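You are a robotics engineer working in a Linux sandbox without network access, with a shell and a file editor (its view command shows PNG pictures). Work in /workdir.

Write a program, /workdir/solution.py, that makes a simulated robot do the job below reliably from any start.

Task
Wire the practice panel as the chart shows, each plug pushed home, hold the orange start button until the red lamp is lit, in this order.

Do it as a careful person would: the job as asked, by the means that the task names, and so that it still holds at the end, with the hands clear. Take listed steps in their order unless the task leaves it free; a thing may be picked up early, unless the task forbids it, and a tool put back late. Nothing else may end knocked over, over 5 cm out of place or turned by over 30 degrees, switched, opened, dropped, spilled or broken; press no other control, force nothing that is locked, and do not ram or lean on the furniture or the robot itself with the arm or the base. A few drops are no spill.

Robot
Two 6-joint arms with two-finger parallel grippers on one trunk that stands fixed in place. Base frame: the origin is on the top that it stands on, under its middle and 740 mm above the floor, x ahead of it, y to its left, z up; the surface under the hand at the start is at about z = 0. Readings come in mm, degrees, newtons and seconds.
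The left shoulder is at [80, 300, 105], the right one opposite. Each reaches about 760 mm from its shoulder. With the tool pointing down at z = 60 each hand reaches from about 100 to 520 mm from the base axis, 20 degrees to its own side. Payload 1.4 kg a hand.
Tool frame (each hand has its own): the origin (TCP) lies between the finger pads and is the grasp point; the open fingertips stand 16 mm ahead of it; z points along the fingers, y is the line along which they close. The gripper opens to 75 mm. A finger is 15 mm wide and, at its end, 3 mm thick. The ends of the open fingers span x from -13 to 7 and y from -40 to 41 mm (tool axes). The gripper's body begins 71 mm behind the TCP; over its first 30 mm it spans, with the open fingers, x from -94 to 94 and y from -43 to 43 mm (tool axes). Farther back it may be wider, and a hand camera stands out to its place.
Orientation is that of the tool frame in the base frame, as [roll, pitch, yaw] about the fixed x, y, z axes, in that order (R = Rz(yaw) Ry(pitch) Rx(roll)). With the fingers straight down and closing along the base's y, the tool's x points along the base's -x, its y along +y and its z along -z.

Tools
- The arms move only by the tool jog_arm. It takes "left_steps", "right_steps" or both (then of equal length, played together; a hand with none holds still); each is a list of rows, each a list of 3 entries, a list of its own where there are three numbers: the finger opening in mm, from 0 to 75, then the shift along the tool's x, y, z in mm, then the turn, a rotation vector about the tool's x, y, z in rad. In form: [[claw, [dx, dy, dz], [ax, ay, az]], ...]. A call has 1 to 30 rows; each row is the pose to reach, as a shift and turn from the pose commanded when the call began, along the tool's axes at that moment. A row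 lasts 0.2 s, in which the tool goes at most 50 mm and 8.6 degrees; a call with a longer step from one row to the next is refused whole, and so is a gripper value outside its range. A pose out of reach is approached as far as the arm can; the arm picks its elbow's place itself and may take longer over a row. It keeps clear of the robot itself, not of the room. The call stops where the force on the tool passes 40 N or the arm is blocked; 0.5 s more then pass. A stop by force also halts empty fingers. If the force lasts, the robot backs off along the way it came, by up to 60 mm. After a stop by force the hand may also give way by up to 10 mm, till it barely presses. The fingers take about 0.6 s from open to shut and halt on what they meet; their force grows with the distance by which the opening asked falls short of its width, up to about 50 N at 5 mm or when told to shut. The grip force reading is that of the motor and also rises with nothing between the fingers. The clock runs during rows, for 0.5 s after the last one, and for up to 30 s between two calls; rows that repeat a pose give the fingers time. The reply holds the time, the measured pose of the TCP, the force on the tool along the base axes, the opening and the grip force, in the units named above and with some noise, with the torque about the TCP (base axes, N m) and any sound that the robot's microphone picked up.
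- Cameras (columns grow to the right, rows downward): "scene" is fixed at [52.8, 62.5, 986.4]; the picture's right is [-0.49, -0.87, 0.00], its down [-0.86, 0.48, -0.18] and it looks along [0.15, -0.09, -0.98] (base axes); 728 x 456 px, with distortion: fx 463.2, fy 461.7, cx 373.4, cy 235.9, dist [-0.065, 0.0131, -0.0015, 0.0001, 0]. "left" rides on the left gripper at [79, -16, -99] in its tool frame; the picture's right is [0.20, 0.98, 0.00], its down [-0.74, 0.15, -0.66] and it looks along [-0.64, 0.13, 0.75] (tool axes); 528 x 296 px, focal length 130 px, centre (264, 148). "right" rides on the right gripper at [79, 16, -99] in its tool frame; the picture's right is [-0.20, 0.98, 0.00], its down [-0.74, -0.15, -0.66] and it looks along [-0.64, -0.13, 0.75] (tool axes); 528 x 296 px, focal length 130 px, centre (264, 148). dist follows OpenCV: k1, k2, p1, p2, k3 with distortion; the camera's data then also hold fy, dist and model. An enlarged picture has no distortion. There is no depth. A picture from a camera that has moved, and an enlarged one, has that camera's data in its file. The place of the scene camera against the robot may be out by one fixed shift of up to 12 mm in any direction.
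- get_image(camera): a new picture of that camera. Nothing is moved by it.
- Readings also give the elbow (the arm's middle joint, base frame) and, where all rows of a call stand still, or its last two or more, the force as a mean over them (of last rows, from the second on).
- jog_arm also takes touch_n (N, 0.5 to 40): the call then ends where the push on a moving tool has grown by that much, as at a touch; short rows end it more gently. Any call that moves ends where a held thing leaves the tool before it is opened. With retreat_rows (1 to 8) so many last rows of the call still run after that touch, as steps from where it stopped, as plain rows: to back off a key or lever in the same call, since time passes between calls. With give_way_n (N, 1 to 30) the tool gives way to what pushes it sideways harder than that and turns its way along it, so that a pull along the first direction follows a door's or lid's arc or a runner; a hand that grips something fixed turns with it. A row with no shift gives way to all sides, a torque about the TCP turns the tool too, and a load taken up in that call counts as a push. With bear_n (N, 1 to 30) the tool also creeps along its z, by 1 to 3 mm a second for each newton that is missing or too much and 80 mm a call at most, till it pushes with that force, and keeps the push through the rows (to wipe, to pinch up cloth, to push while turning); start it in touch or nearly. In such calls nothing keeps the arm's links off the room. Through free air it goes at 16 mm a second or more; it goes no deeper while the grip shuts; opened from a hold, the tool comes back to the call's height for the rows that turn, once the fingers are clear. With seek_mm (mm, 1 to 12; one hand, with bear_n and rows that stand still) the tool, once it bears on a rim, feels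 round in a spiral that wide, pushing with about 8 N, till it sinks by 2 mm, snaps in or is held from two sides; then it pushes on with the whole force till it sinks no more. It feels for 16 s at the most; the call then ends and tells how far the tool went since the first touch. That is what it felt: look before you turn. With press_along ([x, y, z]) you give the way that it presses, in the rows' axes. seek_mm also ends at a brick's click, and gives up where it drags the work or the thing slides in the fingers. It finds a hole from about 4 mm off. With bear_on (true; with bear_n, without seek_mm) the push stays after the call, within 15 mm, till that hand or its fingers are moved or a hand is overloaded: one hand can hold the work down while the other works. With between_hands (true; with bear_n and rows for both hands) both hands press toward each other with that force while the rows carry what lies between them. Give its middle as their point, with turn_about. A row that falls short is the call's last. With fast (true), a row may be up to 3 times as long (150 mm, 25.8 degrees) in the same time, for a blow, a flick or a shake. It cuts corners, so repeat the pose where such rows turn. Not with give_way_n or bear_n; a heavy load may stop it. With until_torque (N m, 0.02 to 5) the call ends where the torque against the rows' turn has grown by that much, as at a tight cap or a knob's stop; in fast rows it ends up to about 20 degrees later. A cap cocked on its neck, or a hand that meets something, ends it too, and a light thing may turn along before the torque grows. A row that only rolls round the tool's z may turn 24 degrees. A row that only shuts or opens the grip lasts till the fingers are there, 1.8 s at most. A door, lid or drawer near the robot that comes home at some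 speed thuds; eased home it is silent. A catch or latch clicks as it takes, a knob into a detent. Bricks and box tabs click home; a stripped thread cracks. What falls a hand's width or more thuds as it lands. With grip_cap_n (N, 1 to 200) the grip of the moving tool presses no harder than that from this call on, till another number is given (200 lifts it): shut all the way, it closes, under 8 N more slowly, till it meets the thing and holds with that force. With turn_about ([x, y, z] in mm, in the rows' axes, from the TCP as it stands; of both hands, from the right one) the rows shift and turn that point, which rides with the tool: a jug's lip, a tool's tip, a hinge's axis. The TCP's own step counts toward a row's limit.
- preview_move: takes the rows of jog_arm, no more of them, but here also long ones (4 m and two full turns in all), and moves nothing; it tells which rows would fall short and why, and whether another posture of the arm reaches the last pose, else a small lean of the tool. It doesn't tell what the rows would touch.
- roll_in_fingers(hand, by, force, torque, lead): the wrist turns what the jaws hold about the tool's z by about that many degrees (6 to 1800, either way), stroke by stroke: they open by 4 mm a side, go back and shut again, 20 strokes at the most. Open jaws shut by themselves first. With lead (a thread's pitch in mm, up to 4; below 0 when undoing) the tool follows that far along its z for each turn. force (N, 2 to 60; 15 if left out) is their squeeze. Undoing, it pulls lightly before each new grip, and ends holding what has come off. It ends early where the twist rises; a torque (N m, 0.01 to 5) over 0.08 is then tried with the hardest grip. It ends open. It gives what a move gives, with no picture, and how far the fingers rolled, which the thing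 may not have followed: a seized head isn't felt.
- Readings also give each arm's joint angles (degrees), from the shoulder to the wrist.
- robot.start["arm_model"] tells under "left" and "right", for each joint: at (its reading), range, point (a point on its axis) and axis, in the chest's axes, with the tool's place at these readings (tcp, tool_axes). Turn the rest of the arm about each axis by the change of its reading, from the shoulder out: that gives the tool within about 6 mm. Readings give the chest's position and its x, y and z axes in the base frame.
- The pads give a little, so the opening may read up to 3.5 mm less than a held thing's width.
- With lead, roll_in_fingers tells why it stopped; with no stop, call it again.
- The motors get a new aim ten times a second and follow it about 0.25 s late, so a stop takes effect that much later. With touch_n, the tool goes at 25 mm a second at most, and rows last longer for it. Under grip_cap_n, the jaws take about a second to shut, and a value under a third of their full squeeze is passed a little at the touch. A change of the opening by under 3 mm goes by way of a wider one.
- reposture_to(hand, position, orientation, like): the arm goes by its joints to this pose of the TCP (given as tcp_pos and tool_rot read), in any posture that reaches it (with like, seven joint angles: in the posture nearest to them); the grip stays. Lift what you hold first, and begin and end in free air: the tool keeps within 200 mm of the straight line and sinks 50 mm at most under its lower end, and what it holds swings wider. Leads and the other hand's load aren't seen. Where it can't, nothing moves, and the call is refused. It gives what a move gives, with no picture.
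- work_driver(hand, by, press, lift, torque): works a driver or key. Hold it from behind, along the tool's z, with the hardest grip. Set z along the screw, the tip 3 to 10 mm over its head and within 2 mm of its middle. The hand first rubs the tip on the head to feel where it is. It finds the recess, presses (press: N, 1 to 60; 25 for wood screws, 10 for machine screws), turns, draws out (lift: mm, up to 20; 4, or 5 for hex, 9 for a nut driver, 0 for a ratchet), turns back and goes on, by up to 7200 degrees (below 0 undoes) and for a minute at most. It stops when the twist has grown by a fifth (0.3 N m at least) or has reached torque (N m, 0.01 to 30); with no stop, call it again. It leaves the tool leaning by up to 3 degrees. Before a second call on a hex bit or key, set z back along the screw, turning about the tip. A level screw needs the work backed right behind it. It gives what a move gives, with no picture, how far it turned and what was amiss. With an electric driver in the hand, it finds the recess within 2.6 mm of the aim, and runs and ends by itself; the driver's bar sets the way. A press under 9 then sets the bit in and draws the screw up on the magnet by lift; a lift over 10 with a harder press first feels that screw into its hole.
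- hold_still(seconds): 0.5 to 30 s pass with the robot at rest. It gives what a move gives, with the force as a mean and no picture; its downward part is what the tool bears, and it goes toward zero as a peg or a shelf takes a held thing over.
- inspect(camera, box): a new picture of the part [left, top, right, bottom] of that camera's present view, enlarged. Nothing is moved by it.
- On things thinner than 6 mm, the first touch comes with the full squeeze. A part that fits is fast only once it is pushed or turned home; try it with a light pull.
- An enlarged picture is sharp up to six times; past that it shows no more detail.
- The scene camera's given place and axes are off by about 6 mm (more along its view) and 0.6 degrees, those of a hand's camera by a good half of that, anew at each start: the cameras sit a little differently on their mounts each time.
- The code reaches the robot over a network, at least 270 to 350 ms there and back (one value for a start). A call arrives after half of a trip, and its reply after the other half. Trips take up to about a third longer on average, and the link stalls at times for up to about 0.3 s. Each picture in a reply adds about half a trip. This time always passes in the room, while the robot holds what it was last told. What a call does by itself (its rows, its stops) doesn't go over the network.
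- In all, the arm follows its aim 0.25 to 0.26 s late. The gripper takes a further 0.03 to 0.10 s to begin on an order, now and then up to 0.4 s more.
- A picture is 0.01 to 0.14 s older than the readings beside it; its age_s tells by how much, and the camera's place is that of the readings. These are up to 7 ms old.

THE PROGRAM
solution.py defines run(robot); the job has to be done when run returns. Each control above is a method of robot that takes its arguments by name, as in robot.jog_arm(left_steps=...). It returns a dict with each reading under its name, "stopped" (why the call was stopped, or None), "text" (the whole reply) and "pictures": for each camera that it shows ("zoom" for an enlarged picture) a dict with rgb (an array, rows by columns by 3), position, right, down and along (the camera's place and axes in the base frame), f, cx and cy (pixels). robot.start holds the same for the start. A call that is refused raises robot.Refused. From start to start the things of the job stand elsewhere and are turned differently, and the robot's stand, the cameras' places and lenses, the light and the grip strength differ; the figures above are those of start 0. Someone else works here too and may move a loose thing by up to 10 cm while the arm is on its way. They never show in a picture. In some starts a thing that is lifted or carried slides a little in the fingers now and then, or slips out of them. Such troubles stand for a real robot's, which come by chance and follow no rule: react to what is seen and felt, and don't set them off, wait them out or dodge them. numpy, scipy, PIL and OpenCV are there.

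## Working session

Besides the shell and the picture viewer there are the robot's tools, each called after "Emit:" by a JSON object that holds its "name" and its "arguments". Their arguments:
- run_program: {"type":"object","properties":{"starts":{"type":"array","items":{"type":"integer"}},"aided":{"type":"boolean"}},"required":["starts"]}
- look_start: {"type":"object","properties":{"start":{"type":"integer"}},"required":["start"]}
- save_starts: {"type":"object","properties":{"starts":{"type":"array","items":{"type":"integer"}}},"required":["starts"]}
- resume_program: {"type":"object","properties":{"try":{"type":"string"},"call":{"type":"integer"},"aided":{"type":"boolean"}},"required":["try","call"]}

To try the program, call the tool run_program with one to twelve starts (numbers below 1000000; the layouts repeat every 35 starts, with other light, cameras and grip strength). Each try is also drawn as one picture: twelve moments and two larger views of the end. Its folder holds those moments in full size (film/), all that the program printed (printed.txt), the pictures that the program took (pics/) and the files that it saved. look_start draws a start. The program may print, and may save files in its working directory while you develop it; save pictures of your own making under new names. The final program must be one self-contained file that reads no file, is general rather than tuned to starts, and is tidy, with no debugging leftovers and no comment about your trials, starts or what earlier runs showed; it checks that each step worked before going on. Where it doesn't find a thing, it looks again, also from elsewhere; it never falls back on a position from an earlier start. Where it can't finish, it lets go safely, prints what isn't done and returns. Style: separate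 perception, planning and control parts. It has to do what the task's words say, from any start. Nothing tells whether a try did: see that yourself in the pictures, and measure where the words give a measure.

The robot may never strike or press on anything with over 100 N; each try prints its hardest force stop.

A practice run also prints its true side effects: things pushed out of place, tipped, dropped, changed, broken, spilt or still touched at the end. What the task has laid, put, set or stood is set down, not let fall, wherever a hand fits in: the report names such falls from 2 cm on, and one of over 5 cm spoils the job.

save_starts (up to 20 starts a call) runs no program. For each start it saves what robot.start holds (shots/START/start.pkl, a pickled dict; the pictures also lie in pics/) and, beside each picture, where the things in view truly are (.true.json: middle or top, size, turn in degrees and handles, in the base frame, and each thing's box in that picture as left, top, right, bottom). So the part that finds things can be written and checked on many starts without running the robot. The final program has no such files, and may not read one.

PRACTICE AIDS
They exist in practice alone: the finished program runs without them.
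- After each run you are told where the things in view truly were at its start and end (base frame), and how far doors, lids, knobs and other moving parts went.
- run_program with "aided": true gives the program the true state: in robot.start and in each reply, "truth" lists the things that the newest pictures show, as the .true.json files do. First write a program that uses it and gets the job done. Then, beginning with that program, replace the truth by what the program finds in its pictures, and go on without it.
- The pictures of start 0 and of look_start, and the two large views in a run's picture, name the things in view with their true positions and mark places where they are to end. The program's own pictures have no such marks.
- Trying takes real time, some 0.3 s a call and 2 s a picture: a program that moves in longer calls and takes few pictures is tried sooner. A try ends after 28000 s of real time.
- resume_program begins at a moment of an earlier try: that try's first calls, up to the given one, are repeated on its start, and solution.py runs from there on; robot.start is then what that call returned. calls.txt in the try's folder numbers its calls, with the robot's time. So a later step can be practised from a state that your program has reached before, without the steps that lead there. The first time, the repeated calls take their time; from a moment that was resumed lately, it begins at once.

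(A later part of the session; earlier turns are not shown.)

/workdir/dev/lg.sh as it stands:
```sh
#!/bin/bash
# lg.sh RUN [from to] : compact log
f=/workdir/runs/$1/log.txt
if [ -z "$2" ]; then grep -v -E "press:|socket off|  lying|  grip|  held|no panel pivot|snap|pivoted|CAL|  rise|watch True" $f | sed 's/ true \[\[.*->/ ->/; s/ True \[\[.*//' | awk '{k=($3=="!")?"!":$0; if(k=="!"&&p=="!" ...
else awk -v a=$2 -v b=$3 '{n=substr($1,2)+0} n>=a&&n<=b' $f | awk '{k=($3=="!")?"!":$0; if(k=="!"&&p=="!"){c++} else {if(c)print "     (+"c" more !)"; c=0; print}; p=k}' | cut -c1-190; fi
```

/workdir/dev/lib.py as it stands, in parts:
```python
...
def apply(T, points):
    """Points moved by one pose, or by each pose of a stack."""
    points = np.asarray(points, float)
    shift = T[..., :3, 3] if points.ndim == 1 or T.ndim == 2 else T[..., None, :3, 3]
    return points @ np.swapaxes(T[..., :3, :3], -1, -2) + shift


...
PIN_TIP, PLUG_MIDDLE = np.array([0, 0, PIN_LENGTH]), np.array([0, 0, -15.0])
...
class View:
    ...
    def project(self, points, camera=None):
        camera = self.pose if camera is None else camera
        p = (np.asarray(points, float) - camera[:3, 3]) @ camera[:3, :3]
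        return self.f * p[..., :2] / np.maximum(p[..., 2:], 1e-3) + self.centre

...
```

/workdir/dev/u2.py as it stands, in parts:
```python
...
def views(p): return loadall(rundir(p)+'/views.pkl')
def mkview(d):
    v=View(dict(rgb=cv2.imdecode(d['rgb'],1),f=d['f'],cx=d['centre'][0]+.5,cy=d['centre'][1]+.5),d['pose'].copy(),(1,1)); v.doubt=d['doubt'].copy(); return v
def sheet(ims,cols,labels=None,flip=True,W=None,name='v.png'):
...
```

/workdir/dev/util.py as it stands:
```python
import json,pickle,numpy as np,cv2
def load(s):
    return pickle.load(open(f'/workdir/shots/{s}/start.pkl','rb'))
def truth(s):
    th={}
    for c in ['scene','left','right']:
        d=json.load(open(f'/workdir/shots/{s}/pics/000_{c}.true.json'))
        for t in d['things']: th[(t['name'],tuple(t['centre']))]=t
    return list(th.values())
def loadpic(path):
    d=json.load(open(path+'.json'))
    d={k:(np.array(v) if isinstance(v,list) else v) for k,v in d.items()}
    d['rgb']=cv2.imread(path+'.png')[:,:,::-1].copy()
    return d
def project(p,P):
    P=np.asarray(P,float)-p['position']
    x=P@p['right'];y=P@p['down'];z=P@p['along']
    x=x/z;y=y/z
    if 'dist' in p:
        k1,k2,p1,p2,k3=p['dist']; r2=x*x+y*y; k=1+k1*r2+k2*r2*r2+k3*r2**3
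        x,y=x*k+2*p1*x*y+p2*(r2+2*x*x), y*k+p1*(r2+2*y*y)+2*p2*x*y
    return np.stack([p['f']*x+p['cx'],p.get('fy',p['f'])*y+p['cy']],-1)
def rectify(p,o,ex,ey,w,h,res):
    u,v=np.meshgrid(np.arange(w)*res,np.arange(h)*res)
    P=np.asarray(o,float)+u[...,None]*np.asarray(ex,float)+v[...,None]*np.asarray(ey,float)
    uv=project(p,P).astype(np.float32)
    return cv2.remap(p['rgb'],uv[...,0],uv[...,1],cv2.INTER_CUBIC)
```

View /workdir/dev/v.png

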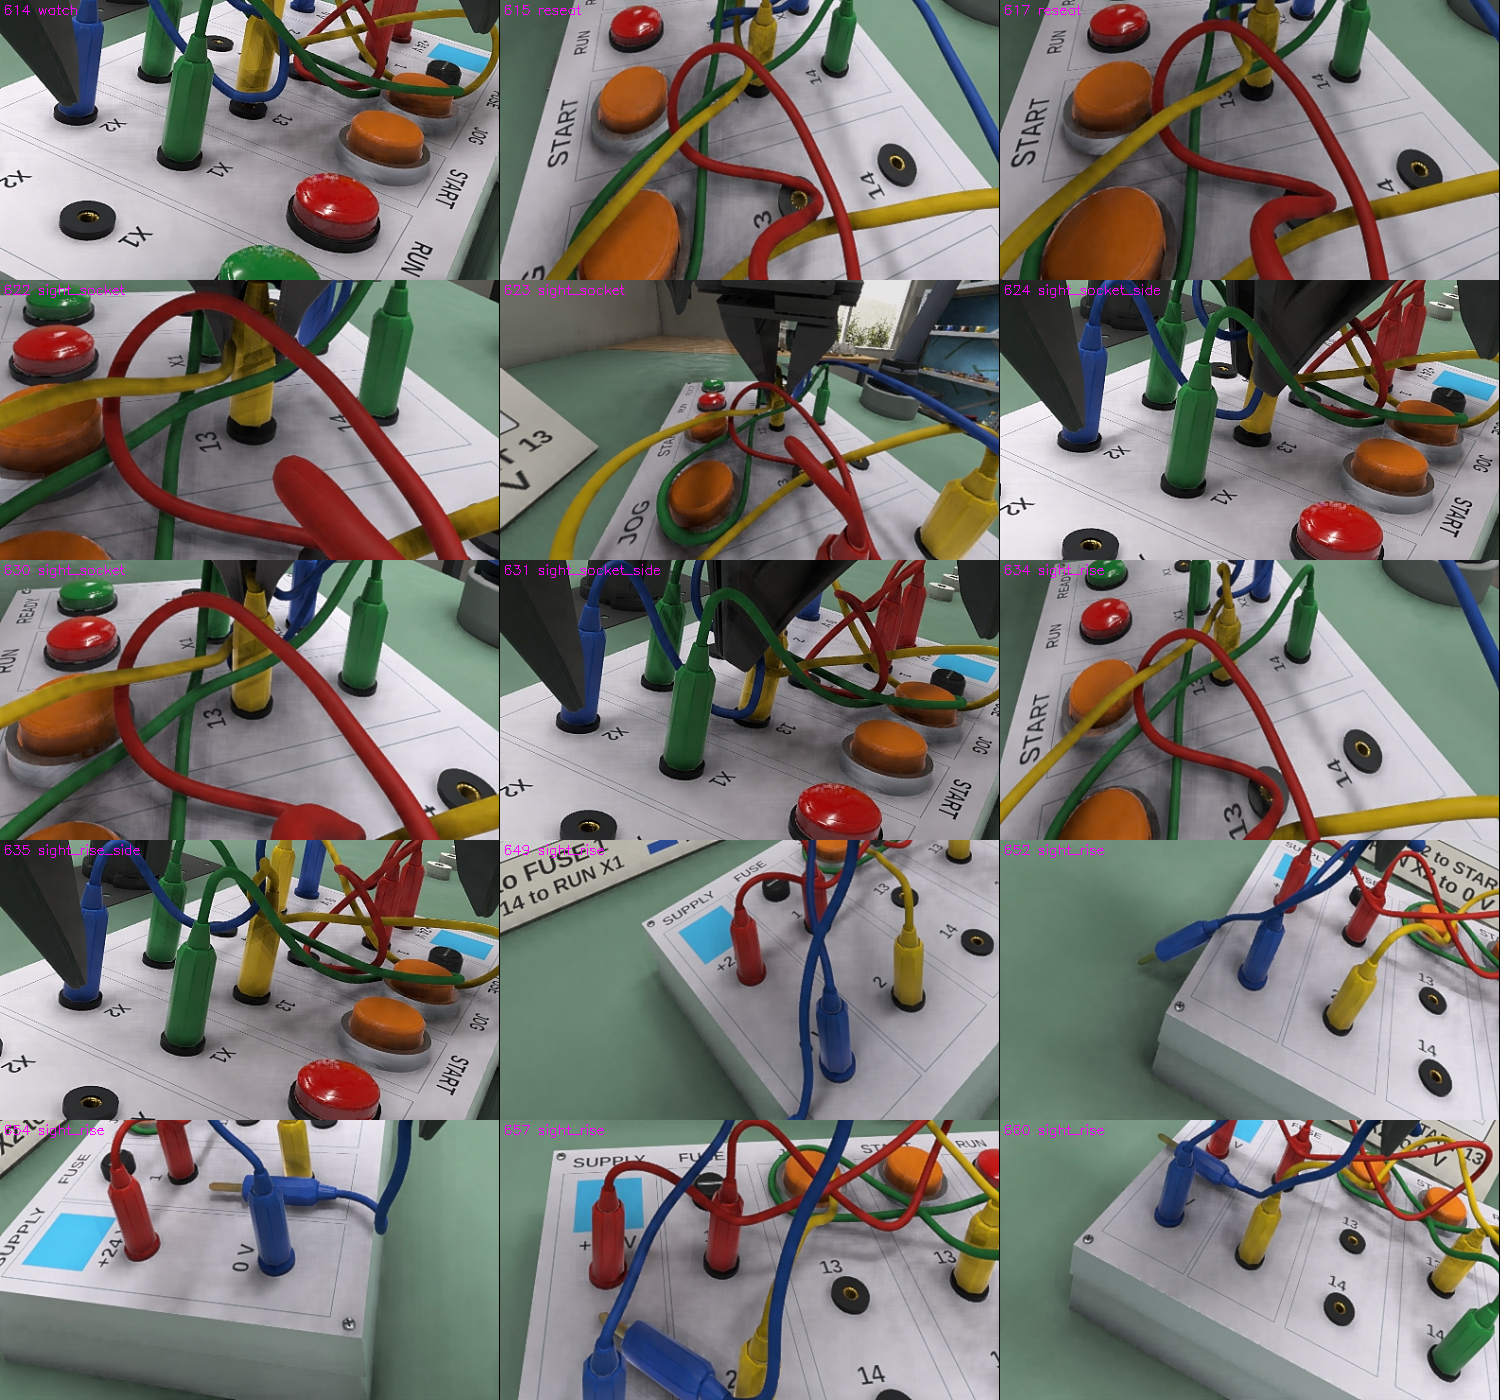

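```bash
cd /workdir
for s in 4 7 13; do echo == $s; dev/lg.sh 026_start$s | grep -v -E "INSERTED|LAMP|LOOKED"; done
```

```text
== 4
[16 34s]   learn [ 0.3 -0.4 -0.4  0.2 -0.7 -4.1]
[32 72s] STEP green [[51, -257, 6, -179, 0], [52, -209, 6, -179, 0]] -> ('right', 'right', 'RUN X1', [52, -209], 'cost 22.3 grasp 3.5 open 27 angle 82')
[85 172s] STEP green [[52, -234, 6, -95, 0]] -> ('right', 'right', 'START 14', [52, -234], 'cost 34.6 grasp 7.7 open 27 angle 98')
[141 287s] STEP blue [[-117, -255, 6, 152, 0], [-95, -213, 6, 152, -2]] -> ('right', 'right', 'RUN X2', [-95, -213], 'cost 21.6 grasp 2.6 open 27 angle 68')
[190 388s] STEP yellow [[-56, 186, 6, 171, 0], [-49, 234, 6, 170, 0]] -> ('left', 'left', 'FUSE 2', [-49, 234], 'cost 18.9 grasp 2.4 open 27 angle 66')
[248 497s] STEP yellow [[-28, 166, 6, 177, 1]] -> ('left', 'left', 'START 13', [-28, 166], 'cost 29.4 grasp 9.0 open 19 angle 67')
[300 600s] STEP red [[-142, 218, 6, 175, -1], [-146, 170, 6, 175, 0]] -> ('left', 'left', '+24 V', [-142, 218], 'cost 23.4 grasp 2.5 open 27 angle 67')
[343 684s] PUSH FAILED
[344 688s]   ! ['heard: pop']
[359 719s] CHECK +24 V
[361 724s]   examined ('+24 V',) -0.2 [[12, 122, 63, 141, 89], [-116, 157, 6, -5, 0]]
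[362 729s] CHECK FUSE 2
[364 735s]   examined ('FUSE 2',) -1.0 [[-48, 76, 63, 130, 90], [-8, -25, 63, -126, 89]]
[365 742s] CHECK RUN X1
[367 746s]   examined ('RUN X1',) 0.4 [[-8, -75, 63, -130, 90], [-52, -25, 63, -120, 90]]
[368 752s] CHECK RUN X2
[370 757s]   examined ('RUN X2',) -0.6 [[-52, -75, 63, -101, 90], [-124, -239, 8, -132, 13]]
[371 763s] CHECK START 13
[373 768s]   examined ('START 13',) -0.4 [[-48, 76, 63, 130, 90], [-8, -25, 63, -126, 89]]
[374 774s] CHECK START 14
[378 786s]   examined ('START 14',) 0.5 [[-8, -75, 63, -130, 90], [-52, -25, 63, -120, 90]]
[381 793s] STEP red [[-116, 157, 6, 175, 0]] -> ('left', 'left', 'FUSE 1', [-116, 157], 'cost 30.6 grasp 12.7 open 27 angle -106')
[385 806s]   ! ["left hand would fall short: row 21, 22, 23, 24, 25, 26, 27, 28, 29 (row 21: the arm would meet the robot's body; short by 3.0 mm and 0.0 degrees; no c"]
[390 813s]   (raise) no red plug lies under the left hand
[394 824s] STEP red [[-115, 157, 6, 175, 0]] -> ('right', 'right', 'FUSE 1', [-115, 157], 'cost 30.1 grasp 12.4 open 27 angle -98')
[398 837s]   (raise) no red plug lies under the right hand
[402 848s] STEP red [[-115, 157, 6, 175, 0]] -> ('right', 'right', 'FUSE 1', [-115, 157], 'cost 38.1 grasp 12.4 open 27 angle -98')
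[406 861s]   (raise) no red plug lies under the right hand
[410 873s] STEP blue [[-124, -241, 6, -136, 0]] -> ('right', 'right', '0 V', [-124, -241], 'cost 47.5 grasp 6.2 open 27 angle 87')
[471 990s] STEP red [[-115, 157, 6, 175, 0]] -> ('left', 'left', 'FUSE 1', [-115, 157], 'cost 40.5 grasp 14.6 open 27 angle 114')
[495 1031s]   (raise) the red plug does not lie still
[500 1041s] STEP red [[-115, 157, 6, 175, 0]] -> ('left', 'left', 'FUSE 1', [-115, 157], 'cost 48.3 grasp 14.4 open 27 angle 114')
[500 1041s] HANDSEARCH red
[507 1068s] STEP red [[-119, 156, 12, 175, -1]] -> ('left', 'left', 'FUSE 1', [-119, 156], 'cost 45.7 grasp 11.6 open 27 angle 115')
[520 1089s]   ! ['left hand would fall short: row 20, 21, 22, 23, 24, 25, 26, 27, 28, 29 (row 20: joint 6 at its end (1 is at the shoulder); short by 7.0 mm and 102.0 d']
[537 1118s]   (raise) the red plug is not in the fingers
[542 1126s] STEP red [[-116, 157, 6, 174, 0]] -> ('right', 'right', 'FUSE 1', [-116, 157], 'cost 50.6 grasp 16.9 open 27 angle 116')
[542 1126s] HANDSEARCH red
[546 1141s]   no panel search_spot
[549 1154s] STEP red [[-120, 156, 12, 160, 65]] -> ('right', 'right', 'FUSE 1', [-120, 156], 'cost 36.1 grasp 2.4 open 27 angle 49')
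[552 1162s]   no panel sight_lying
[560 1173s]   no panel sight_lying
[561 1173s]   ! ['right hand would fall short: row 21, 22, 23, 24, 25, 26, 27, 28, 29 (row 21: joint 4 at its end (1 is at the shoulder); short by 7.0 mm and 212.0 degr']
[566 1184s]   (raise) no red plug lies under the right hand
[570 1196s] STEP red [[-116, 157, 6, 173, 0]] -> ('left', 'left', 'FUSE 1', [-116, 157], 'cost 55.8 grasp 13.8 open 27 angle 114')
[570 1196s] HANDSEARCH red
[574 1210s]   no panel search_spot
[577 1223s] STEP red [[-122, 157, 8, 163, 65]] -> ('left', 'left', 'FUSE 1', [-122, 157], 'cost 43.7 grasp 1.4 open 27 angle 49')
[588 1242s]   ! ['left hand out of reach, approached as far as the arm can: row 2 (row 2: the arm would meet']
[591 1246s]   (raise) there is no place to turn the plug
[595 1260s] LAID [-95.6 223.9  74.1] [[12, 122, 63, 141, 90], [-102, 226, 6, -30, 0]]
[598 1264s] STEP red [[-102, 226, 6, 149, 0]] -> ('left', 'left', 'FUSE 1', [-102, 226], 'cost 28.6 grasp 5.9 open 27 angle 74')
[648 1359s] PUSH FAILED
[668 1387s]   no panel sight_socket
[669 1387s]   learn [ 0.2 -0.1  0.2  3.1 -0.5 -5. ]
[677 1406s]   no panel sight_socket
[678 1406s]   learn [-0.1  0.1  0.  -2.1  1.6  4.9]
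[679 1406s] PUSH FAILED
[718 1465s] PUSH FAILED
[719 1469s] PLUG_IN FAILED
[772 1569s]   ! ['heard: click']
[776 1577s]   (raise) the right arm cannot reach its goal
[793 1608s] cpu 170.1 wall 2251.8
== 7
[32 76s] STEP green [[-108, -201, 6, -152, -1]] -> ('right', 'right', 'RUN X1', [-108, -201], 'cost 29.8 grasp 10.7 open 19 angle 88')
[94 199s] STEP green [[-95, -169, 6, -149, 0]] -> ('left', 'left', 'START 14', [-95, -169], 'cost 33.1 grasp 16.0 open 27 angle -87')
[98 212s]   (raise) no green plug lies under the left hand
[102 223s] STEP green [[-96, -169, 6, -150, 0]] -> ('left', 'left', 'START 14', [-96, -169], 'cost 41.0 grasp 15.9 open 27 angle -88')
[106 235s]   (raise) no green plug lies under the left hand
[110 246s] STEP green [[-96, -169, 6, -150, 0]] -> ('left', 'left', 'START 14', [-96, -169], 'cost 49.0 grasp 15.9 open 27 angle -88')
[110 246s] HANDSEARCH green
[118 278s] STEP green [[-90, -157, 13, 66, -29]] -> ('right', 'right', 'START 14', [-90, -157], 'cost 23.3 grasp 9.6 open 27 angle 98')
[120 282s]   learn [-0.4 -0.8  0.   5.3 -0.1  0.2]
[123 288s]   (raise) the right hand cannot take the green plug where it lies
[126 294s] STEP blue [] -> None
[126 294s] HANDSEARCH blue
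[133 319s] STEP blue [[-86, -335, 5, -175, 0], [-85, -381, 6, -174, 1]] -> ('right', 'right', 'RUN X2', [-86, -335], 'cost 36.3 grasp 2.4 open 27 angle 66')
[194 434s] STEP yellow [[-127, 215, 6, 161, 0], [-113, 261, 6, 162, 0]] -> ('left', 'left', 'FUSE 2', [-113, 261], 'cost 24.2 grasp 2.4 open 27 angle 66')
[244 540s] STEP yellow [[-136, 206, 6, 148, 0]] -> ('left', 'left', 'START 13', [-136, 206], 'cost 35.7 grasp 6.1 open 27 angle 88')
[302 652s] STEP red [[-43, 316, 6, -163, -2], [-57, 362, 6, -163, -3]] -> ('left', 'left', '+24 V', [-43, 316], 'cost 29.7 grasp 2.6 open 27 angle 68')
[352 750s] STEP red [[29, 313, 6, 109, 0]] -> ('left', 'left', 'FUSE 1', [29, 313], 'cost 32.3 grasp 2.5 open 27 angle 66')
[387 823s]   ! ['left hand out of reach, approached as far as the arm can: row 6 (row 6: the arm would meet']
     (+2 more !)
[412 853s] PLUG_IN FAILED
[438 909s] STEP blue [[-62, -305, 6, -112, 0]] -> ('right', 'right', '0 V', [-62, -305], 'cost 50.8 grasp 2.6 open 27 angle 66')
[495 1021s] STEP green [[60, -193, 6, -97, 0]] -> ('right', 'right', 'START 14', [60, -193], 'cost 33.7 grasp 10.8 open 27 angle 114')
[507 1044s]   (raise) there is no place to turn the plug
[512 1067s] LAID [  43.7 -217.2   80.5] [[29, -216, 63, 143, 14], [-8, -75, 63, -159, 90]]
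[515 1071s] STEP green [[47, -230, 6, -107, 0]] -> ('right', 'right', 'START 14', [47, -230], 'cost 34.0 grasp 7.7 open 27 angle 98')
[590 1216s]   ! ['heard: click']
[594 1224s]   (raise) the right arm cannot reach its goal
[607 1249s] cpu 121.5 wall 1975.3
== 13
[31 66s] STEP green [[5, -208, 6, 171, 1], [-2, -255, 6, 171, 0]] -> ('right', 'right', 'RUN X1', [5, -208], 'cost 20.7 grasp 3.0 open 27 angle 73')
[107 197s] STEP green [[6, -240, 6, -129, 0]] -> ('right', 'right', 'START 14', [6, -240], 'cost 29.7 grasp 4.0 open 27 angle 90')
[139 266s]   ! ['right hand out of reach, approached as far as the arm can: row 3 (row 3: the arm would mee']
     (+1 more !)
[140 268s]   (raise) the right hand fell short
[196 363s] STEP blue [[161, -152, 6, -57, 2], [96, -173, 6, -93, 0]] -> ('right', 'right', 'RUN X2', [161, -152], 'cost 27.3 grasp 4.1 open 27 angle 88')
[250 473s] STEP yellow [[-59, 241, 6, -165, 0], [-72, 287, 6, -167, 0]] -> ('left', 'left', 'FUSE 2', [-72, 287], 'cost 25.5 grasp 2.4 open 27 angle 66')
[303 574s] STEP yellow [[-72, 209, 6, 123, 0]] -> ('left', 'left', 'START 13', [-72, 209], 'cost 37.5 grasp 10.2 open 27 angle 97')
[370 704s] STEP red [[68, 324, 6, 155, 0], [48, 280, 6, 154, 0]] -> ('left', 'left', '+24 V', [48, 280], 'cost 25.4 grasp 2.5 open 27 angle 66')
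[428 811s] STEP red [[68, 332, 6, 102, 1]] -> ('left', 'left', 'FUSE 1', [68, 332], 'cost 35.3 grasp 2.8 open 27 angle 65')
[482 920s] STEP blue [] -> None
[482 920s] HANDSEARCH blue
[488 938s]   no panel search_spot
[489 947s] STEP blue [[88, -171, 9, -91, 6]] -> ('left', 'left', '0 V', [88, -171], 'cost 51.1 grasp 14.4 open 27 angle -83')
[492 954s]   (raise) no blue plug lies under the left hand
[496 963s] STEP blue [] -> None
[496 963s] HANDSEARCH blue
[500 974s]   no panel search_spot
[503 989s] STEP blue [[88, -175, 9, -92, 6]] -> ('left', 'left', '0 V', [88, -175], 'cost 58.1 grasp 13.1 open 27 angle -84')
[506 995s]   (raise) no blue plug lies under the left hand
[509 1003s] STEP blue [] -> None
[509 1003s] HANDSEARCH blue
[513 1014s]   learn [-0.1  0.1  0.3  0.7  8.3 -0.4]
[516 1028s] STEP blue [[88, -170, 8, -92, 4]] -> ('right', 'left', '0 V', [88, -170], 'cost 64.3 grasp 15.7 open 27 angle -101')
[533 1070s] LAID [-200.9   -0.    72.6] [[-178, -16, 6, 105, 0], [-52, -75, 63, 115, 90]]
[537 1080s] STEP blue [[-176, -15, 6, -79, 0]] -> ('left', 'left', '0 V', [-176, -15], 'cost 31.1 grasp 6.5 open 27 angle 66')
[541 1093s]   ! ["left hand would fall short: row 27, 28, 29 (row 27: the arm would meet the robot's body; short by 5.0 mm and 0.0 degrees; no clear posture reaches the"]
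     (+4 more !)
[616 1229s] PLUG_IN FAILED
[667 1330s]   ! ['heard: click']
[671 1338s]   (raise) the right arm cannot reach its goal
[688 1375s] cpu 130.9 wall 2221.9
```

```bash
cd /workdir/dev && python - <<'EOF'
from u2 import *
import re
ims=[];lab=[]
for s in (4,7,10,13,22):
    V=views('026_start%d'%s) if s!=1 else []
    ns=[int(l[1:].split()[0]) for l in open('/workdir/runs/026_start%d/log.txt'%s) if 'lies under' in l][:3]
    for n in ns:
        d=[d for d in V if d['n']<=n][-2]
        v=mkview(d); im=v.rgb.copy()
        for p in d['true'][d['colour']]:
            cv2.circle(im,tuple(v.project(apply(p,PLUG_MIDDLE)).astype(int).clip(-999,9999).tolist()),22,(255,0,255),1)
        ims.append(im); lab.append('%d %d %s %s'%(s,d['n'],d['colour'],d['arm']))
sheet(ims,3,lab)
EOF
```

```text
(no output)
```

View /workdir/dev/v.png

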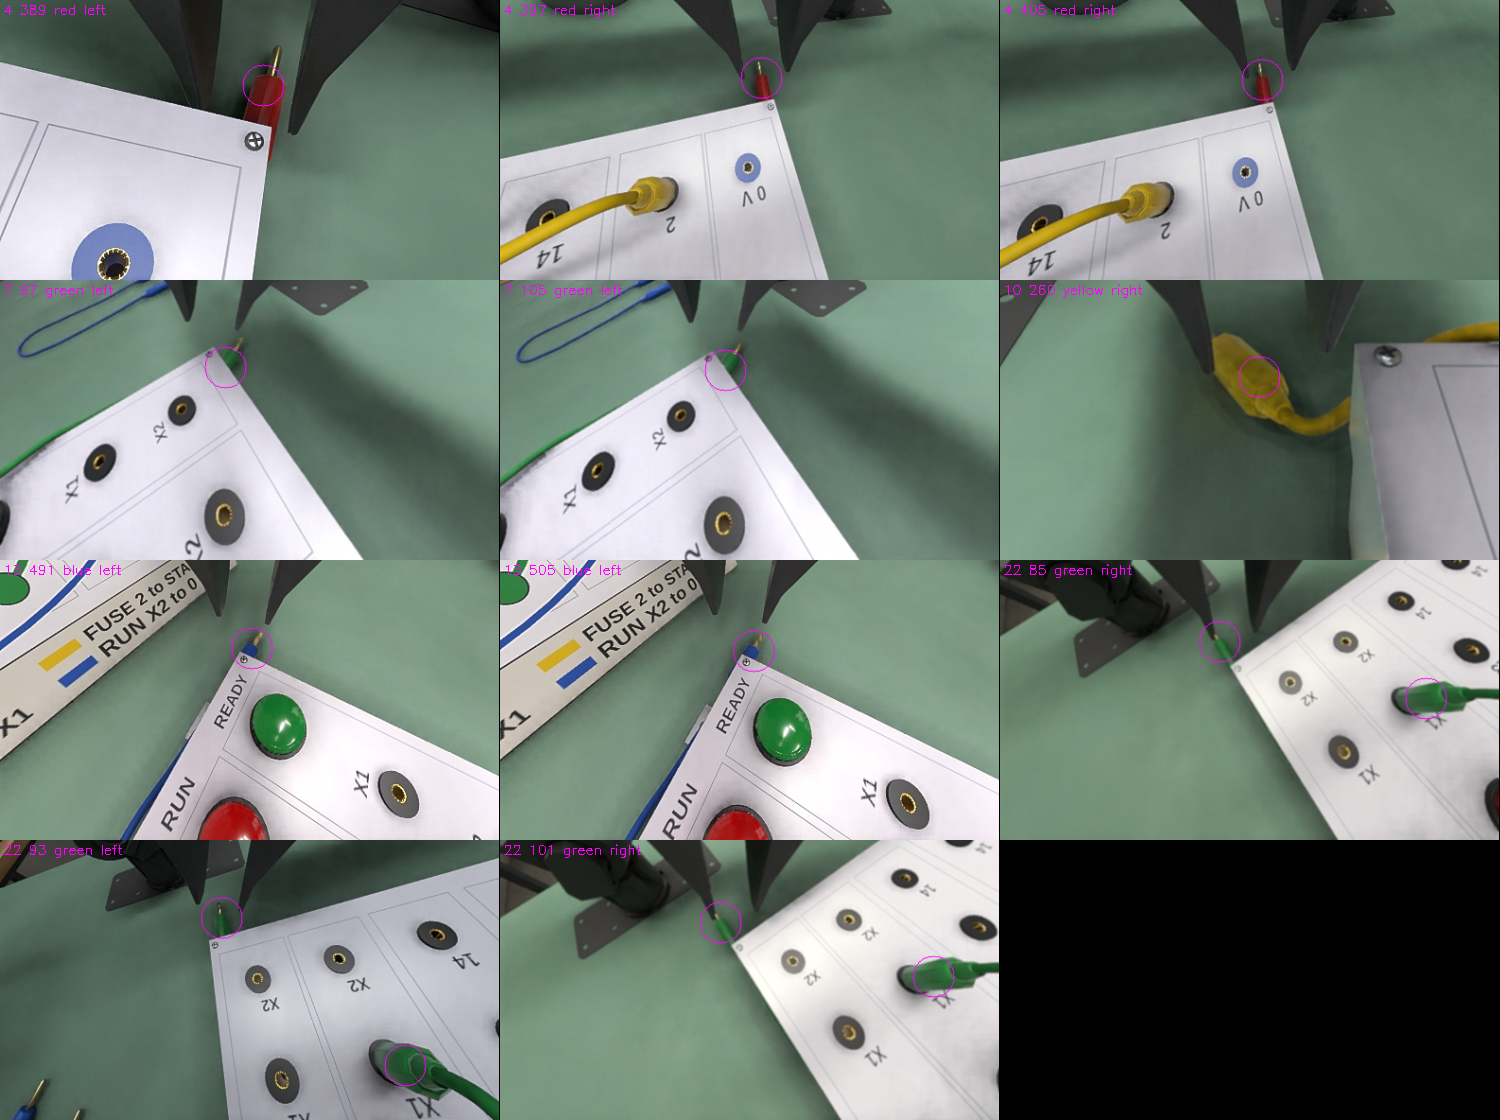

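```bash
cd /workdir; for s in 1 3 5 6 12 23; do echo == $s; dev/lg.sh 026_start$s | grep -v -E "LAMP|STEP.*grasp [2-4]\.[0-9] |click"; done
```

```text
== 1
[28 66s] STUDY CHART
[31 66s] STEP green [[-169, -152, 6, 167, -1], [-158, -105, 6, 168, 0]] -> ('left', 'left', 'START 14', [-169, -152], 'cost 23.9 grasp 5.2 open 27 angle 75')
[80 164s] INSERTED START 14
[84 176s] STEP green [[-154, -101, 6, -170, 0]] -> ('right', 'right', 'RUN X1', [-154, -101], 'cost 26.4 grasp 8.2 open 27 angle 98')
[108 234s]   (raise) the right arm cannot reach its goal
[141 296s] INSERTED RUN X1
[192 402s] INSERTED RUN X2
[196 414s] STEP yellow [] -> None
[196 414s] HANDSEARCH yellow
[204 441s] STEP yellow [[-144, 117, 8, 157, -2], [-164, 74, 7, 156, 0]] -> ('left', 'left', 'FUSE 2', [-164, 74], 'cost 22.4 grasp 7.6 open 27 angle 98')
[256 540s] INSERTED FUSE 2
[260 552s] STEP yellow [] -> None
[260 552s] HANDSEARCH yellow
[268 580s] STEP yellow [[-142, 136, 6, 131, 0]] -> ('left', 'left', 'START 13', [-142, 136], 'cost 39.0 grasp 14.9 open 19 angle 90')
[279 600s]   (raise) the yellow plug is not in the fingers
[284 610s] STEP yellow [] -> None
[284 610s] HANDSEARCH yellow
[292 638s] STEP yellow [[-151, 140, 6, 140, 1]] -> ('left', 'left', 'START 13', [-151, 140], 'cost 49.0 grasp 15.8 open 27 angle 92')
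[303 657s]   ! ['stopped in row 1 (left hand): the force on the tool passed its limit at 40 N (the readings']
[303 657s]   (raise) the yellow plug is not in the fingers
[308 666s] STEP yellow [] -> None
[308 666s] HANDSEARCH yellow
[316 694s] STEP yellow [[-159, 135, 7, 155, -1]] -> ('left', 'left', 'START 13', [-159, 135], 'cost 51.9 grasp 18.3 open 27 angle 91')
[319 699s]   ! ["left hand would fall short: row 28, 29 (row 28: the arm would meet the robot's body; short by 4.0 mm and 0.0 degrees; no clear posture reaches the las"]
[363 786s] INSERTED START 13
[367 799s] STEP red [] -> None
[367 799s] HANDSEARCH red
[369 804s]   no panel search_spot
[414 896s] INSERTED +24 V
[418 908s] STEP red [] -> None
[418 908s] HANDSEARCH red
[420 914s]   no panel search_spot
[422 917s]   no panel search_spot
[471 1011s] INSERTED FUSE 1
[475 1023s] STEP blue [[-135, -206, 6, -150, 0]] -> ('left', 'left', '0 V', [-135, -206], 'cost 44.2 grasp 7.1 open 27 angle 85')
[527 1126s] INSERTED 0 V
[539 1144s] LOOKED OVER left unseen set()
[540 1156s] LOOKED OVER right unseen set()
[563 1193s] LOOKED OVER left unseen set()
[564 1206s] LOOKED OVER right unseen set()
[564 1206s] cpu 109.0 wall 1725.4
== 3
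[77 160s] INSERTED RUN X1
[81 172s] STEP green [[-93, -169, 6, -169, 0]] -> ('right', 'right', 'START 14', [-93, -169], 'cost 28.2 grasp 11.4 open 19 angle 77')
[94 202s]   ! ['heard: thud', 'stopped in row 23 (right hand): the held thing left the tool; cp is now the measured one']
[94 202s]   (raise) the right arm met something on its way
[98 217s] LAID [ -42.6 -219.6   79.4] [[-77, -165, 6, -33, 0], [-8, -75, 63, -161, 90]]
[145 306s] INSERTED START 14
[198 413s] INSERTED RUN X2
[224 475s]   (raise) the left arm cannot reach its goal
[252 524s] INSERTED FUSE 2
[256 536s] STEP yellow [[-149, 195, 6, 130, 1]] -> ('left', 'left', 'START 13', [-149, 195], 'cost 35.1 grasp 5.4 open 27 angle 89')
[279 586s]   (raise) the left arm cannot reach its goal
[322 654s] INSERTED START 13
[398 799s] INSERTED +24 V
[402 812s] STEP red [[-113, 228, 6, 103, 0]] -> ('left', 'left', 'FUSE 1', [-113, 228], 'cost 30.5 grasp 6.1 open 27 angle 88')
[452 908s] INSERTED FUSE 1
[507 1019s] INSERTED 0 V
[522 1048s] LOOKED OVER left unseen {'RUN X1'}
[526 1062s] LOOKED OVER right unseen set()
[559 1132s]   (raise) the red lamp did not light
[569 1138s] LOOKED OVER left unseen set()
[570 1150s] LOOKED OVER right unseen set()
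[583 1178s]   (raise) the right arm cannot reach its goal
[598 1204s] LOOKED OVER left unseen {'RUN X1'}
[602 1218s] LOOKED OVER right unseen set()
[603 1226s] cpu 99.8 wall 1907.1
== 5
[29 70s] STUDY CHART
[56 125s]   (raise) the right arm cannot reach its goal
[80 166s] INSERTED RUN X1
[84 178s] STEP green [] -> None
[84 178s] HANDSEARCH green
[92 204s] STEP green [[-41, -172, 6, -169, 0]] -> ('right', 'right', 'START 14', [-41, -172], 'cost 25.5 grasp 9.4 open 19 angle 87')
[138 287s] INSERTED START 14
[197 393s] INSERTED RUN X2
[201 404s] STEP yellow [] -> None
[201 404s] HANDSEARCH yellow
[257 519s] INSERTED FUSE 2
[261 532s] STEP yellow [] -> None
[261 532s] HANDSEARCH yellow
[266 552s]   ! ['left hand out of reach, approached as far as the arm can: row 27 (row 27: the arm would me']
     (+1 more !)
[267 554s]   (raise) the left arm fell short on its way
[268 560s] STEP yellow [[-122, 215, 8, 149, 2]] -> ('left', 'left', 'START 13', [-122, 215], 'cost 35.5 grasp 5.6 open 27 angle 80')
[324 664s] PUSH FAILED
[353 715s] PUSH FAILED
[354 719s] PLUG_IN FAILED
[376 765s] PUSH FAILED
[392 791s] PUSH FAILED
[393 795s]   ! ['heard: pop']
[426 844s] PUSH FAILED
[427 848s] PLUG_IN FAILED
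[450 904s] PUSH FAILED
[469 942s] PUSH FAILED
[494 982s] INSERTED START 13
[496 995s] CHECK FUSE 2
[498 999s]   examined ('FUSE 2',) -1.1 [[-8, -25, 63, 130, 90], [-48, 76, 63, 129, 90]]
[499 1005s] CHECK RUN X1
[501 1010s]   examined ('RUN X1',) -0.7 [[-52, -25, 63, 94, 89], [-8, -75, 63, -140, 90]]
[502 1015s] CHECK RUN X2
[504 1020s]   examined ('RUN X2',) -1.1 [[-52, -75, 63, -141, 90], [32, -257, 8, -91, 15]]
[505 1025s] CHECK START 13
[507 1030s]   examined ('START 13',) -0.5 [[-8, -25, 63, 130, 90], [-48, 76, 63, 129, 90]]
[508 1036s] CHECK START 14
[510 1041s]   examined ('START 14',) 0.6 [[-52, -25, 63, 94, 89], [-8, -75, 63, -140, 90]]
[565 1141s] INSERTED +24 V
[620 1247s] INSERTED FUSE 1
[695 1379s] INSERTED 0 V
[707 1398s] LOOKED OVER left unseen set()
[708 1409s] LOOKED OVER right unseen set()
[723 1439s]   (raise) the right arm cannot reach its goal
[735 1452s] LOOKED OVER left unseen set()
[736 1464s] LOOKED OVER right unseen set()
[736 1464s] cpu 124.6 wall 2616.1
== 6
[78 162s] INSERTED RUN X1
[82 174s] STEP green [] -> None
[82 174s] HANDSEARCH green
[90 203s] STEP green [[-87, -162, 5, -171, 1]] -> ('right', 'right', 'START 14', [-87, -162], 'cost 32.3 grasp 16.6 open 19 angle 87')
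[100 221s]   (raise) the green plug is not in the fingers
[105 229s] STEP green [[-88, -161, 6, -176, 0]] -> ('right', 'right', 'START 14', [-88, -161], 'cost 39.4 grasp 15.8 open 19 angle 75')
[119 259s]   ! ['stopped in row 9 (right hand): the held thing left the tool; cp is now the measured one']
[119 259s]   (raise) the right arm met something on its way
[123 271s] LAID [ -57.6 -269.    77.3] [[-88, -161, 6, 7, 0], [-8, -75, 63, -141, 90]]
[126 276s] STEP green [] -> None
[126 276s] HANDSEARCH green
[143 335s] STEP green [[-88, -161, 5, -174, -1]] -> ('right', 'right', 'START 14', [-88, -161], 'cost 51.2 grasp 19.6 open 19 angle 76')
[168 388s]   ! ['stopped in row 15 (right hand): the held thing left the tool; cp is now the measured one']
[168 388s]   (raise) the right arm met something on its way
[168 388s]   (raise) the green plug is not in the fingers
[228 499s] INSERTED RUN X2
[232 511s] STEP yellow [[-170, 121, 6, -178, -1], [-168, 72, 7, -178, 0]] -> ('right', 'right', 'FUSE 2', [-168, 72], 'cost 23.9 grasp 7.8 open 27 angle 98')
[291 621s] INSERTED FUSE 2
[308 663s]   ! ['heard: pop']
[347 734s] INSERTED START 13
[349 747s] CHECK FUSE 2
[358 774s]   examined ('FUSE 2',) None [[-8, -25, 63, 66, 89], [-86, 5, 58, 63, 0]]
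[359 782s] CHECK RUN X1
[361 786s]   examined ('RUN X1',) -0.6 [[-35, -128, 58, -130, 0], [-8, -75, 63, -141, 90]]
[362 792s] CHECK RUN X2
[364 797s]   examined ('RUN X2',) -0.4 [[-52, -75, 63, -171, 90], [14, -244, 9, -98, 17]]
[365 803s] CHECK START 13
[367 809s]   examined ('START 13',) -0.3 [[-8, -25, 63, 66, 89], [-86, 5, 58, 63, 0]]
[435 937s] INSERTED FUSE 2
[504 1062s] INSERTED +24 V
[558 1169s] INSERTED FUSE 1
[613 1280s] INSERTED 0 V
[617 1294s] STEP green [[-35, -128, 58, 50, 0]] -> ('left', 'left', 'START 14', [-35, -128], 'cost 16.9 grasp 6.7 open 27 angle 90')
[620 1307s]   (raise) the left arm fell short on its way
[624 1316s] STEP green [[-35, -128, 58, 50, 0]] -> ('right', 'right', 'START 14', [-35, -128], 'cost 19.7 grasp 9.4 open 27 angle -66')
[684 1433s] INSERTED START 14
[696 1450s] LOOKED OVER left unseen set()
[697 1462s] LOOKED OVER right unseen set()
[722 1503s] LOOKED OVER left unseen set()
[723 1515s] LOOKED OVER right unseen set()
[723 1515s] cpu 130.2 wall 2350.4
== 12
[89 181s] INSERTED RUN X1
[138 281s] INSERTED START 14
[192 395s] INSERTED RUN X2
[196 408s] STEP yellow [] -> None
[196 408s] HANDSEARCH yellow
[253 524s] INSERTED FUSE 2
[257 536s] STEP yellow [] -> None
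[257 536s] HANDSEARCH yellow
[264 559s] STEP yellow [[57, 237, 7, 113, -1]] -> ('left', 'left', 'START 13', [57, 237], 'cost 36.9 grasp 6.3 open 27 angle 88')
[314 658s] INSERTED START 13
[364 757s] PUSH FAILED
[365 760s]   ! ['heard: pop']
[389 795s] PUSH FAILED
[390 799s]   ! ['heard: pop']
[390 799s] PLUG_IN FAILED
[412 843s] INSERTED +24 V
[414 856s] CHECK +24 V
[416 860s]   examined ('+24 V',) -0.4 [[65, 311, 6, -70, 0], [12, 122, 63, 179, 89]]
[417 866s] CHECK FUSE 2
[419 872s]   examined ('FUSE 2',) -0.9 [[-8, -25, 63, 45, 90], [-48, 76, 63, 140, 90]]
[420 878s] CHECK RUN X1
[424 889s]   examined ('RUN X1',) 0.8 [[-8, -75, 63, -130, 90], [-52, -25, 63, -120, 90]]
[426 898s] CHECK RUN X2
[428 903s]   examined ('RUN X2',) -0.4 [[-52, -75, 63, -99, 90], [-165, -209, 8, -144, 16]]
[429 910s] CHECK START 13
[431 915s]   examined ('START 13',) -0.6 [[-8, -25, 63, 45, 90], [-48, 76, 63, 140, 90]]
[432 921s] CHECK START 14
[436 934s]   examined ('START 14',) 1.1 [[-8, -75, 63, -130, 90], [-52, -25, 63, -120, 90]]
[439 940s] STEP red [] -> None
[439 940s] HANDSEARCH red
[441 945s]   no panel search_spot
[493 1048s] INSERTED FUSE 1
[497 1061s] STEP blue [[-164, -211, 6, -156, -1]] -> ('right', 'right', '0 V', [-164, -211], 'cost 44.8 grasp 5.5 open 27 angle 83')
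[542 1156s]   (raise) the right arm cannot reach its goal
[545 1158s] INSERTED 0 V
[560 1191s] LOOKED OVER left unseen set()
[561 1198s] LOOKED OVER right unseen set()
[573 1224s]   (raise) the right arm cannot reach its goal
[589 1250s] LOOKED OVER left unseen set()
[590 1257s] LOOKED OVER right unseen set()
[590 1257s] cpu 107.0 wall 1922.1
== 23
[86 166s] INSERTED RUN X1
[90 177s] STEP green [[11, -181, 6, -161, -1]] -> ('left', 'left', 'START 14', [11, -181], 'cost 26.1 grasp 7.7 open 27 angle 89')
[146 282s] INSERTED START 14
[199 385s] INSERTED RUN X2
[253 491s] INSERTED FUSE 2
[302 588s] INSERTED START 13
[351 688s] INSERTED +24 V
[355 699s] STEP red [[-115, 215, 6, 151, 1]] -> ('left', 'left', 'FUSE 1', [-115, 215], 'cost 27.4 grasp 5.1 open 27 angle 89')
[402 795s] INSERTED FUSE 1
[409 812s]   ! ["left hand would fall short: row 16, 17, 18, 19, 20, 21, 22, 23, 24, 25, 26, 27, 28, 29 (row 16: the arm would meet the robot's body; short by 3.0 mm a"]
     (+2 more !)
[453 898s] INSERTED 0 V
[465 914s] LOOKED OVER left unseen set()
[466 926s] LOOKED OVER right unseen set()
[477 948s]   (raise) the left arm cannot reach its goal
[489 959s] LOOKED OVER left unseen set()
[490 972s] LOOKED OVER right unseen set()
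[490 972s] cpu 87.9 wall 1420.3
```

```bash
cd /workdir/dev; ./lg.sh 026_start6 90 170 | cut -c1-150; ./lg.sh 026_start3 81 96 | cut -c1-150; python - <<'EOF'
from u2 import *
ims=[];lab=[]
for s,a,b in ((6,91,168),(3,82,96)):
    for d in views('026_start%d'%s):
        if a<=d['n']<=b and d['kind'] in('sight_lying','sight_held','pivot'):
            ims.append(mkview(d).rgb); lab.append('%d %d %s'%(s,d['n'],d['kind']))
sheet(ims,4,lab)
EOF
```

```text
[90 203s] STEP green [[-87, -162, 5, -171, 1]] true [[-88, -162, 6, 9, 0], [-8, -75, 63, -141, 90]] -> ('right', 'right', 'START 14', [-87, -162], 'co
[92 207s]   lying [-87, -161, 5, -171, 0] others 0 true [[-88, -162, 6, 9, 0], [-8, -75, 63, -141, 90]]
[95 211s]   lying [-86, -162, 5, -171, 0] others 0 true [[-88, -162, 6, 9, 0], [-8, -75, 63, -141, 90]]
[98 217s]   press: lead [ 0.  -2.  10.3] at [ -73.  -166.1   23.3] F [ 1.5 -6.3 13.3] T [0.06, -0.03, 0.03]
[99 219s]   press: lead [-1.8  3.8 14.4] at [ -72.7 -166.9   22.7] F [-0.2 -3.2 14.6] T [0.07, -0.05, 0.03]
[100 221s]   (raise) the green plug is not in the fingers
[105 229s] STEP green [[-88, -161, 6, -176, 0]] true [[-88, -161, 6, 4, 0], [-8, -75, 63, -141, 90]] -> ('right', 'right', 'START 14', [-88, -161], 'c
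[107 238s]   lying [-88, -161, 6, -175, 0] others 0 true [[-88, -161, 6, 4, 0], [-8, -75, 63, -141, 90]]
[110 242s]   lying [-88, -161, 5, -176, 1] others 0 true [[-88, -161, 6, 4, 0], [-8, -75, 63, -141, 90]]
[114 249s]   press: lead [ 1.8 -3.1  9.2] at [ -69.2 -168.9   21. ] F [ 1.8 -5.1  9.8] T [-0.09, -0.1, 0.01]
[115 251s]   press: lead [-1.9  0.8 13.7] at [ -68.8 -169.3   20.5] F [ 1.5 -4.1 13.3] T [-0.12, -0.12, 0.01]
[116 253s]   grip ang 75.1 back 23.0 sunk 0.0 at [ -68.7 -167.2   21.1]
[118 255s]   held None gap 10.2
[119 259s]   ! ['stopped in row 9 (right hand): the held thing left the tool; cp is now the measured one']
[119 259s]   (raise) the right arm met something on its way
[121 267s]   press: lead [ 0.  -0.1  2.9] at [ -56.6 -269.3   17.8] F [0.8 0.6 4.6] T [0.06, -0.01, -0.05]
[123 271s] LAID [ -57.6 -269.    77.3] [[-88, -161, 6, 7, 0], [-8, -75, 63, -141, 90]]
[126 276s] STEP green [] true [[-88, -161, 6, 7, 0], [-8, -75, 63, -141, 90]] -> None
[126 276s] HANDSEARCH green
[143 335s] STEP green [[-88, -161, 5, -174, -1]] true [[-88, -161, 6, 7, 0], [-8, -75, 63, -141, 90]] -> ('right', 'right', 'START 14', [-88, -161], '
[145 340s]   lying [-88, -161, 6, -173, 0] others 2 true [[-88, -161, 6, 7, 0], [-8, -75, 63, -141, 90]]
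[148 344s]   lying [-87, -161, 5, -173, 1] others 0 true [[-88, -161, 6, 7, 0], [-8, -75, 63, -141, 90]]
[151 349s]   press: lead [ 1.6 -1.9 10. ] at [ -69.2 -167.2   22.5] F [ 3.4 -6.5  9.4] T [0.14, -0.03, -0.04]
[152 352s]   press: lead [-2.8  3.6 14. ] at [ -68.7 -168.    20.2] F [ 3.3 -3.  12.5] T [-0.11, -0.08, 0.05]
[153 353s]   grip ang 74.6 back 23.0 sunk 0.0 at [ -69.  -167.4   20.2]
[155 356s]   held None gap 11.1
[162 376s]   press: lead [ 0.7 -3.8  0.2] at [ -35.6 -147.    74.4] F [-0.4 -3.  -2.4] T [0.01, -0.06, -0.01]
[163 377s]   press: lead [-0.5 -1.1  0. ] at [ -37.6 -146.3   75. ] F [ 0.6 -2.5 -0.2] T [0.03, -0.01, -0.03]
[167 383s]   held None gap 10.6
[167 383s] pivoted [ -32.4 -153.9  123.5] [[-28, -163, 92, -38, 81], [-8, -75, 63, -141, 90]]
[168 388s]   ! ['stopped in row 15 (right hand): the held thing left the tool; cp is now the measured one']
[168 388s]   (raise) the right arm met something on its way
[168 388s]   (raise) the green plug is not in the fingers
[81 172s] STEP green [[-93, -169, 6, -169, 0]] true [[-93, -169, 6, 11, 0], [-8, -75, 63, -161, 89]] -> ('right', 'right', 'START 14', [-93, -169], 'c
[83 179s]   lying [-93, -169, 5, -169, 0] others 0 true [[-93, -169, 6, 11, 0], [-8, -75, 63, -161, 89]]
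[86 183s]   lying [-92, -170, 5, -170, -1] others 0 true [[-93, -169, 6, 11, 0], [-8, -75, 63, -161, 89]]
[89 189s]   press: lead [-0.8 -0.1  5.3] at [ -77.4 -170.9   17.6] F [ 0.3 -1.5  4. ] T [0.03, 0.09, 0.05]
[90 192s]   press: lead [-4.6  3.5  8.5] at [ -76.5 -172.2   16.6] F [-0.3 -0.1  8.5] T [-0.08, -0.02, 0.01]
[91 193s]   grip ang 78.2 back 23.0 sunk 0.0 at [ -76.4 -171.2   16.1]
[93 196s]   held ang 77.8 back 22.7 sunk 4.5 y0.0 b0.91 p0.86 v1 gap 11.6
[94 202s]   ! ['heard: thud', 'stopped in row 23 (right hand): the held thing left the tool; cp is now the measured one']
[94 202s]   (raise) the right arm met something on its way
[96 213s]   press: lead [ 0.1 -0.3  0.8] at [ -42.6 -219.4   20.3] F [ 0.6 -0.1  0.9] T [0.0, 0.04, 0.01]
```

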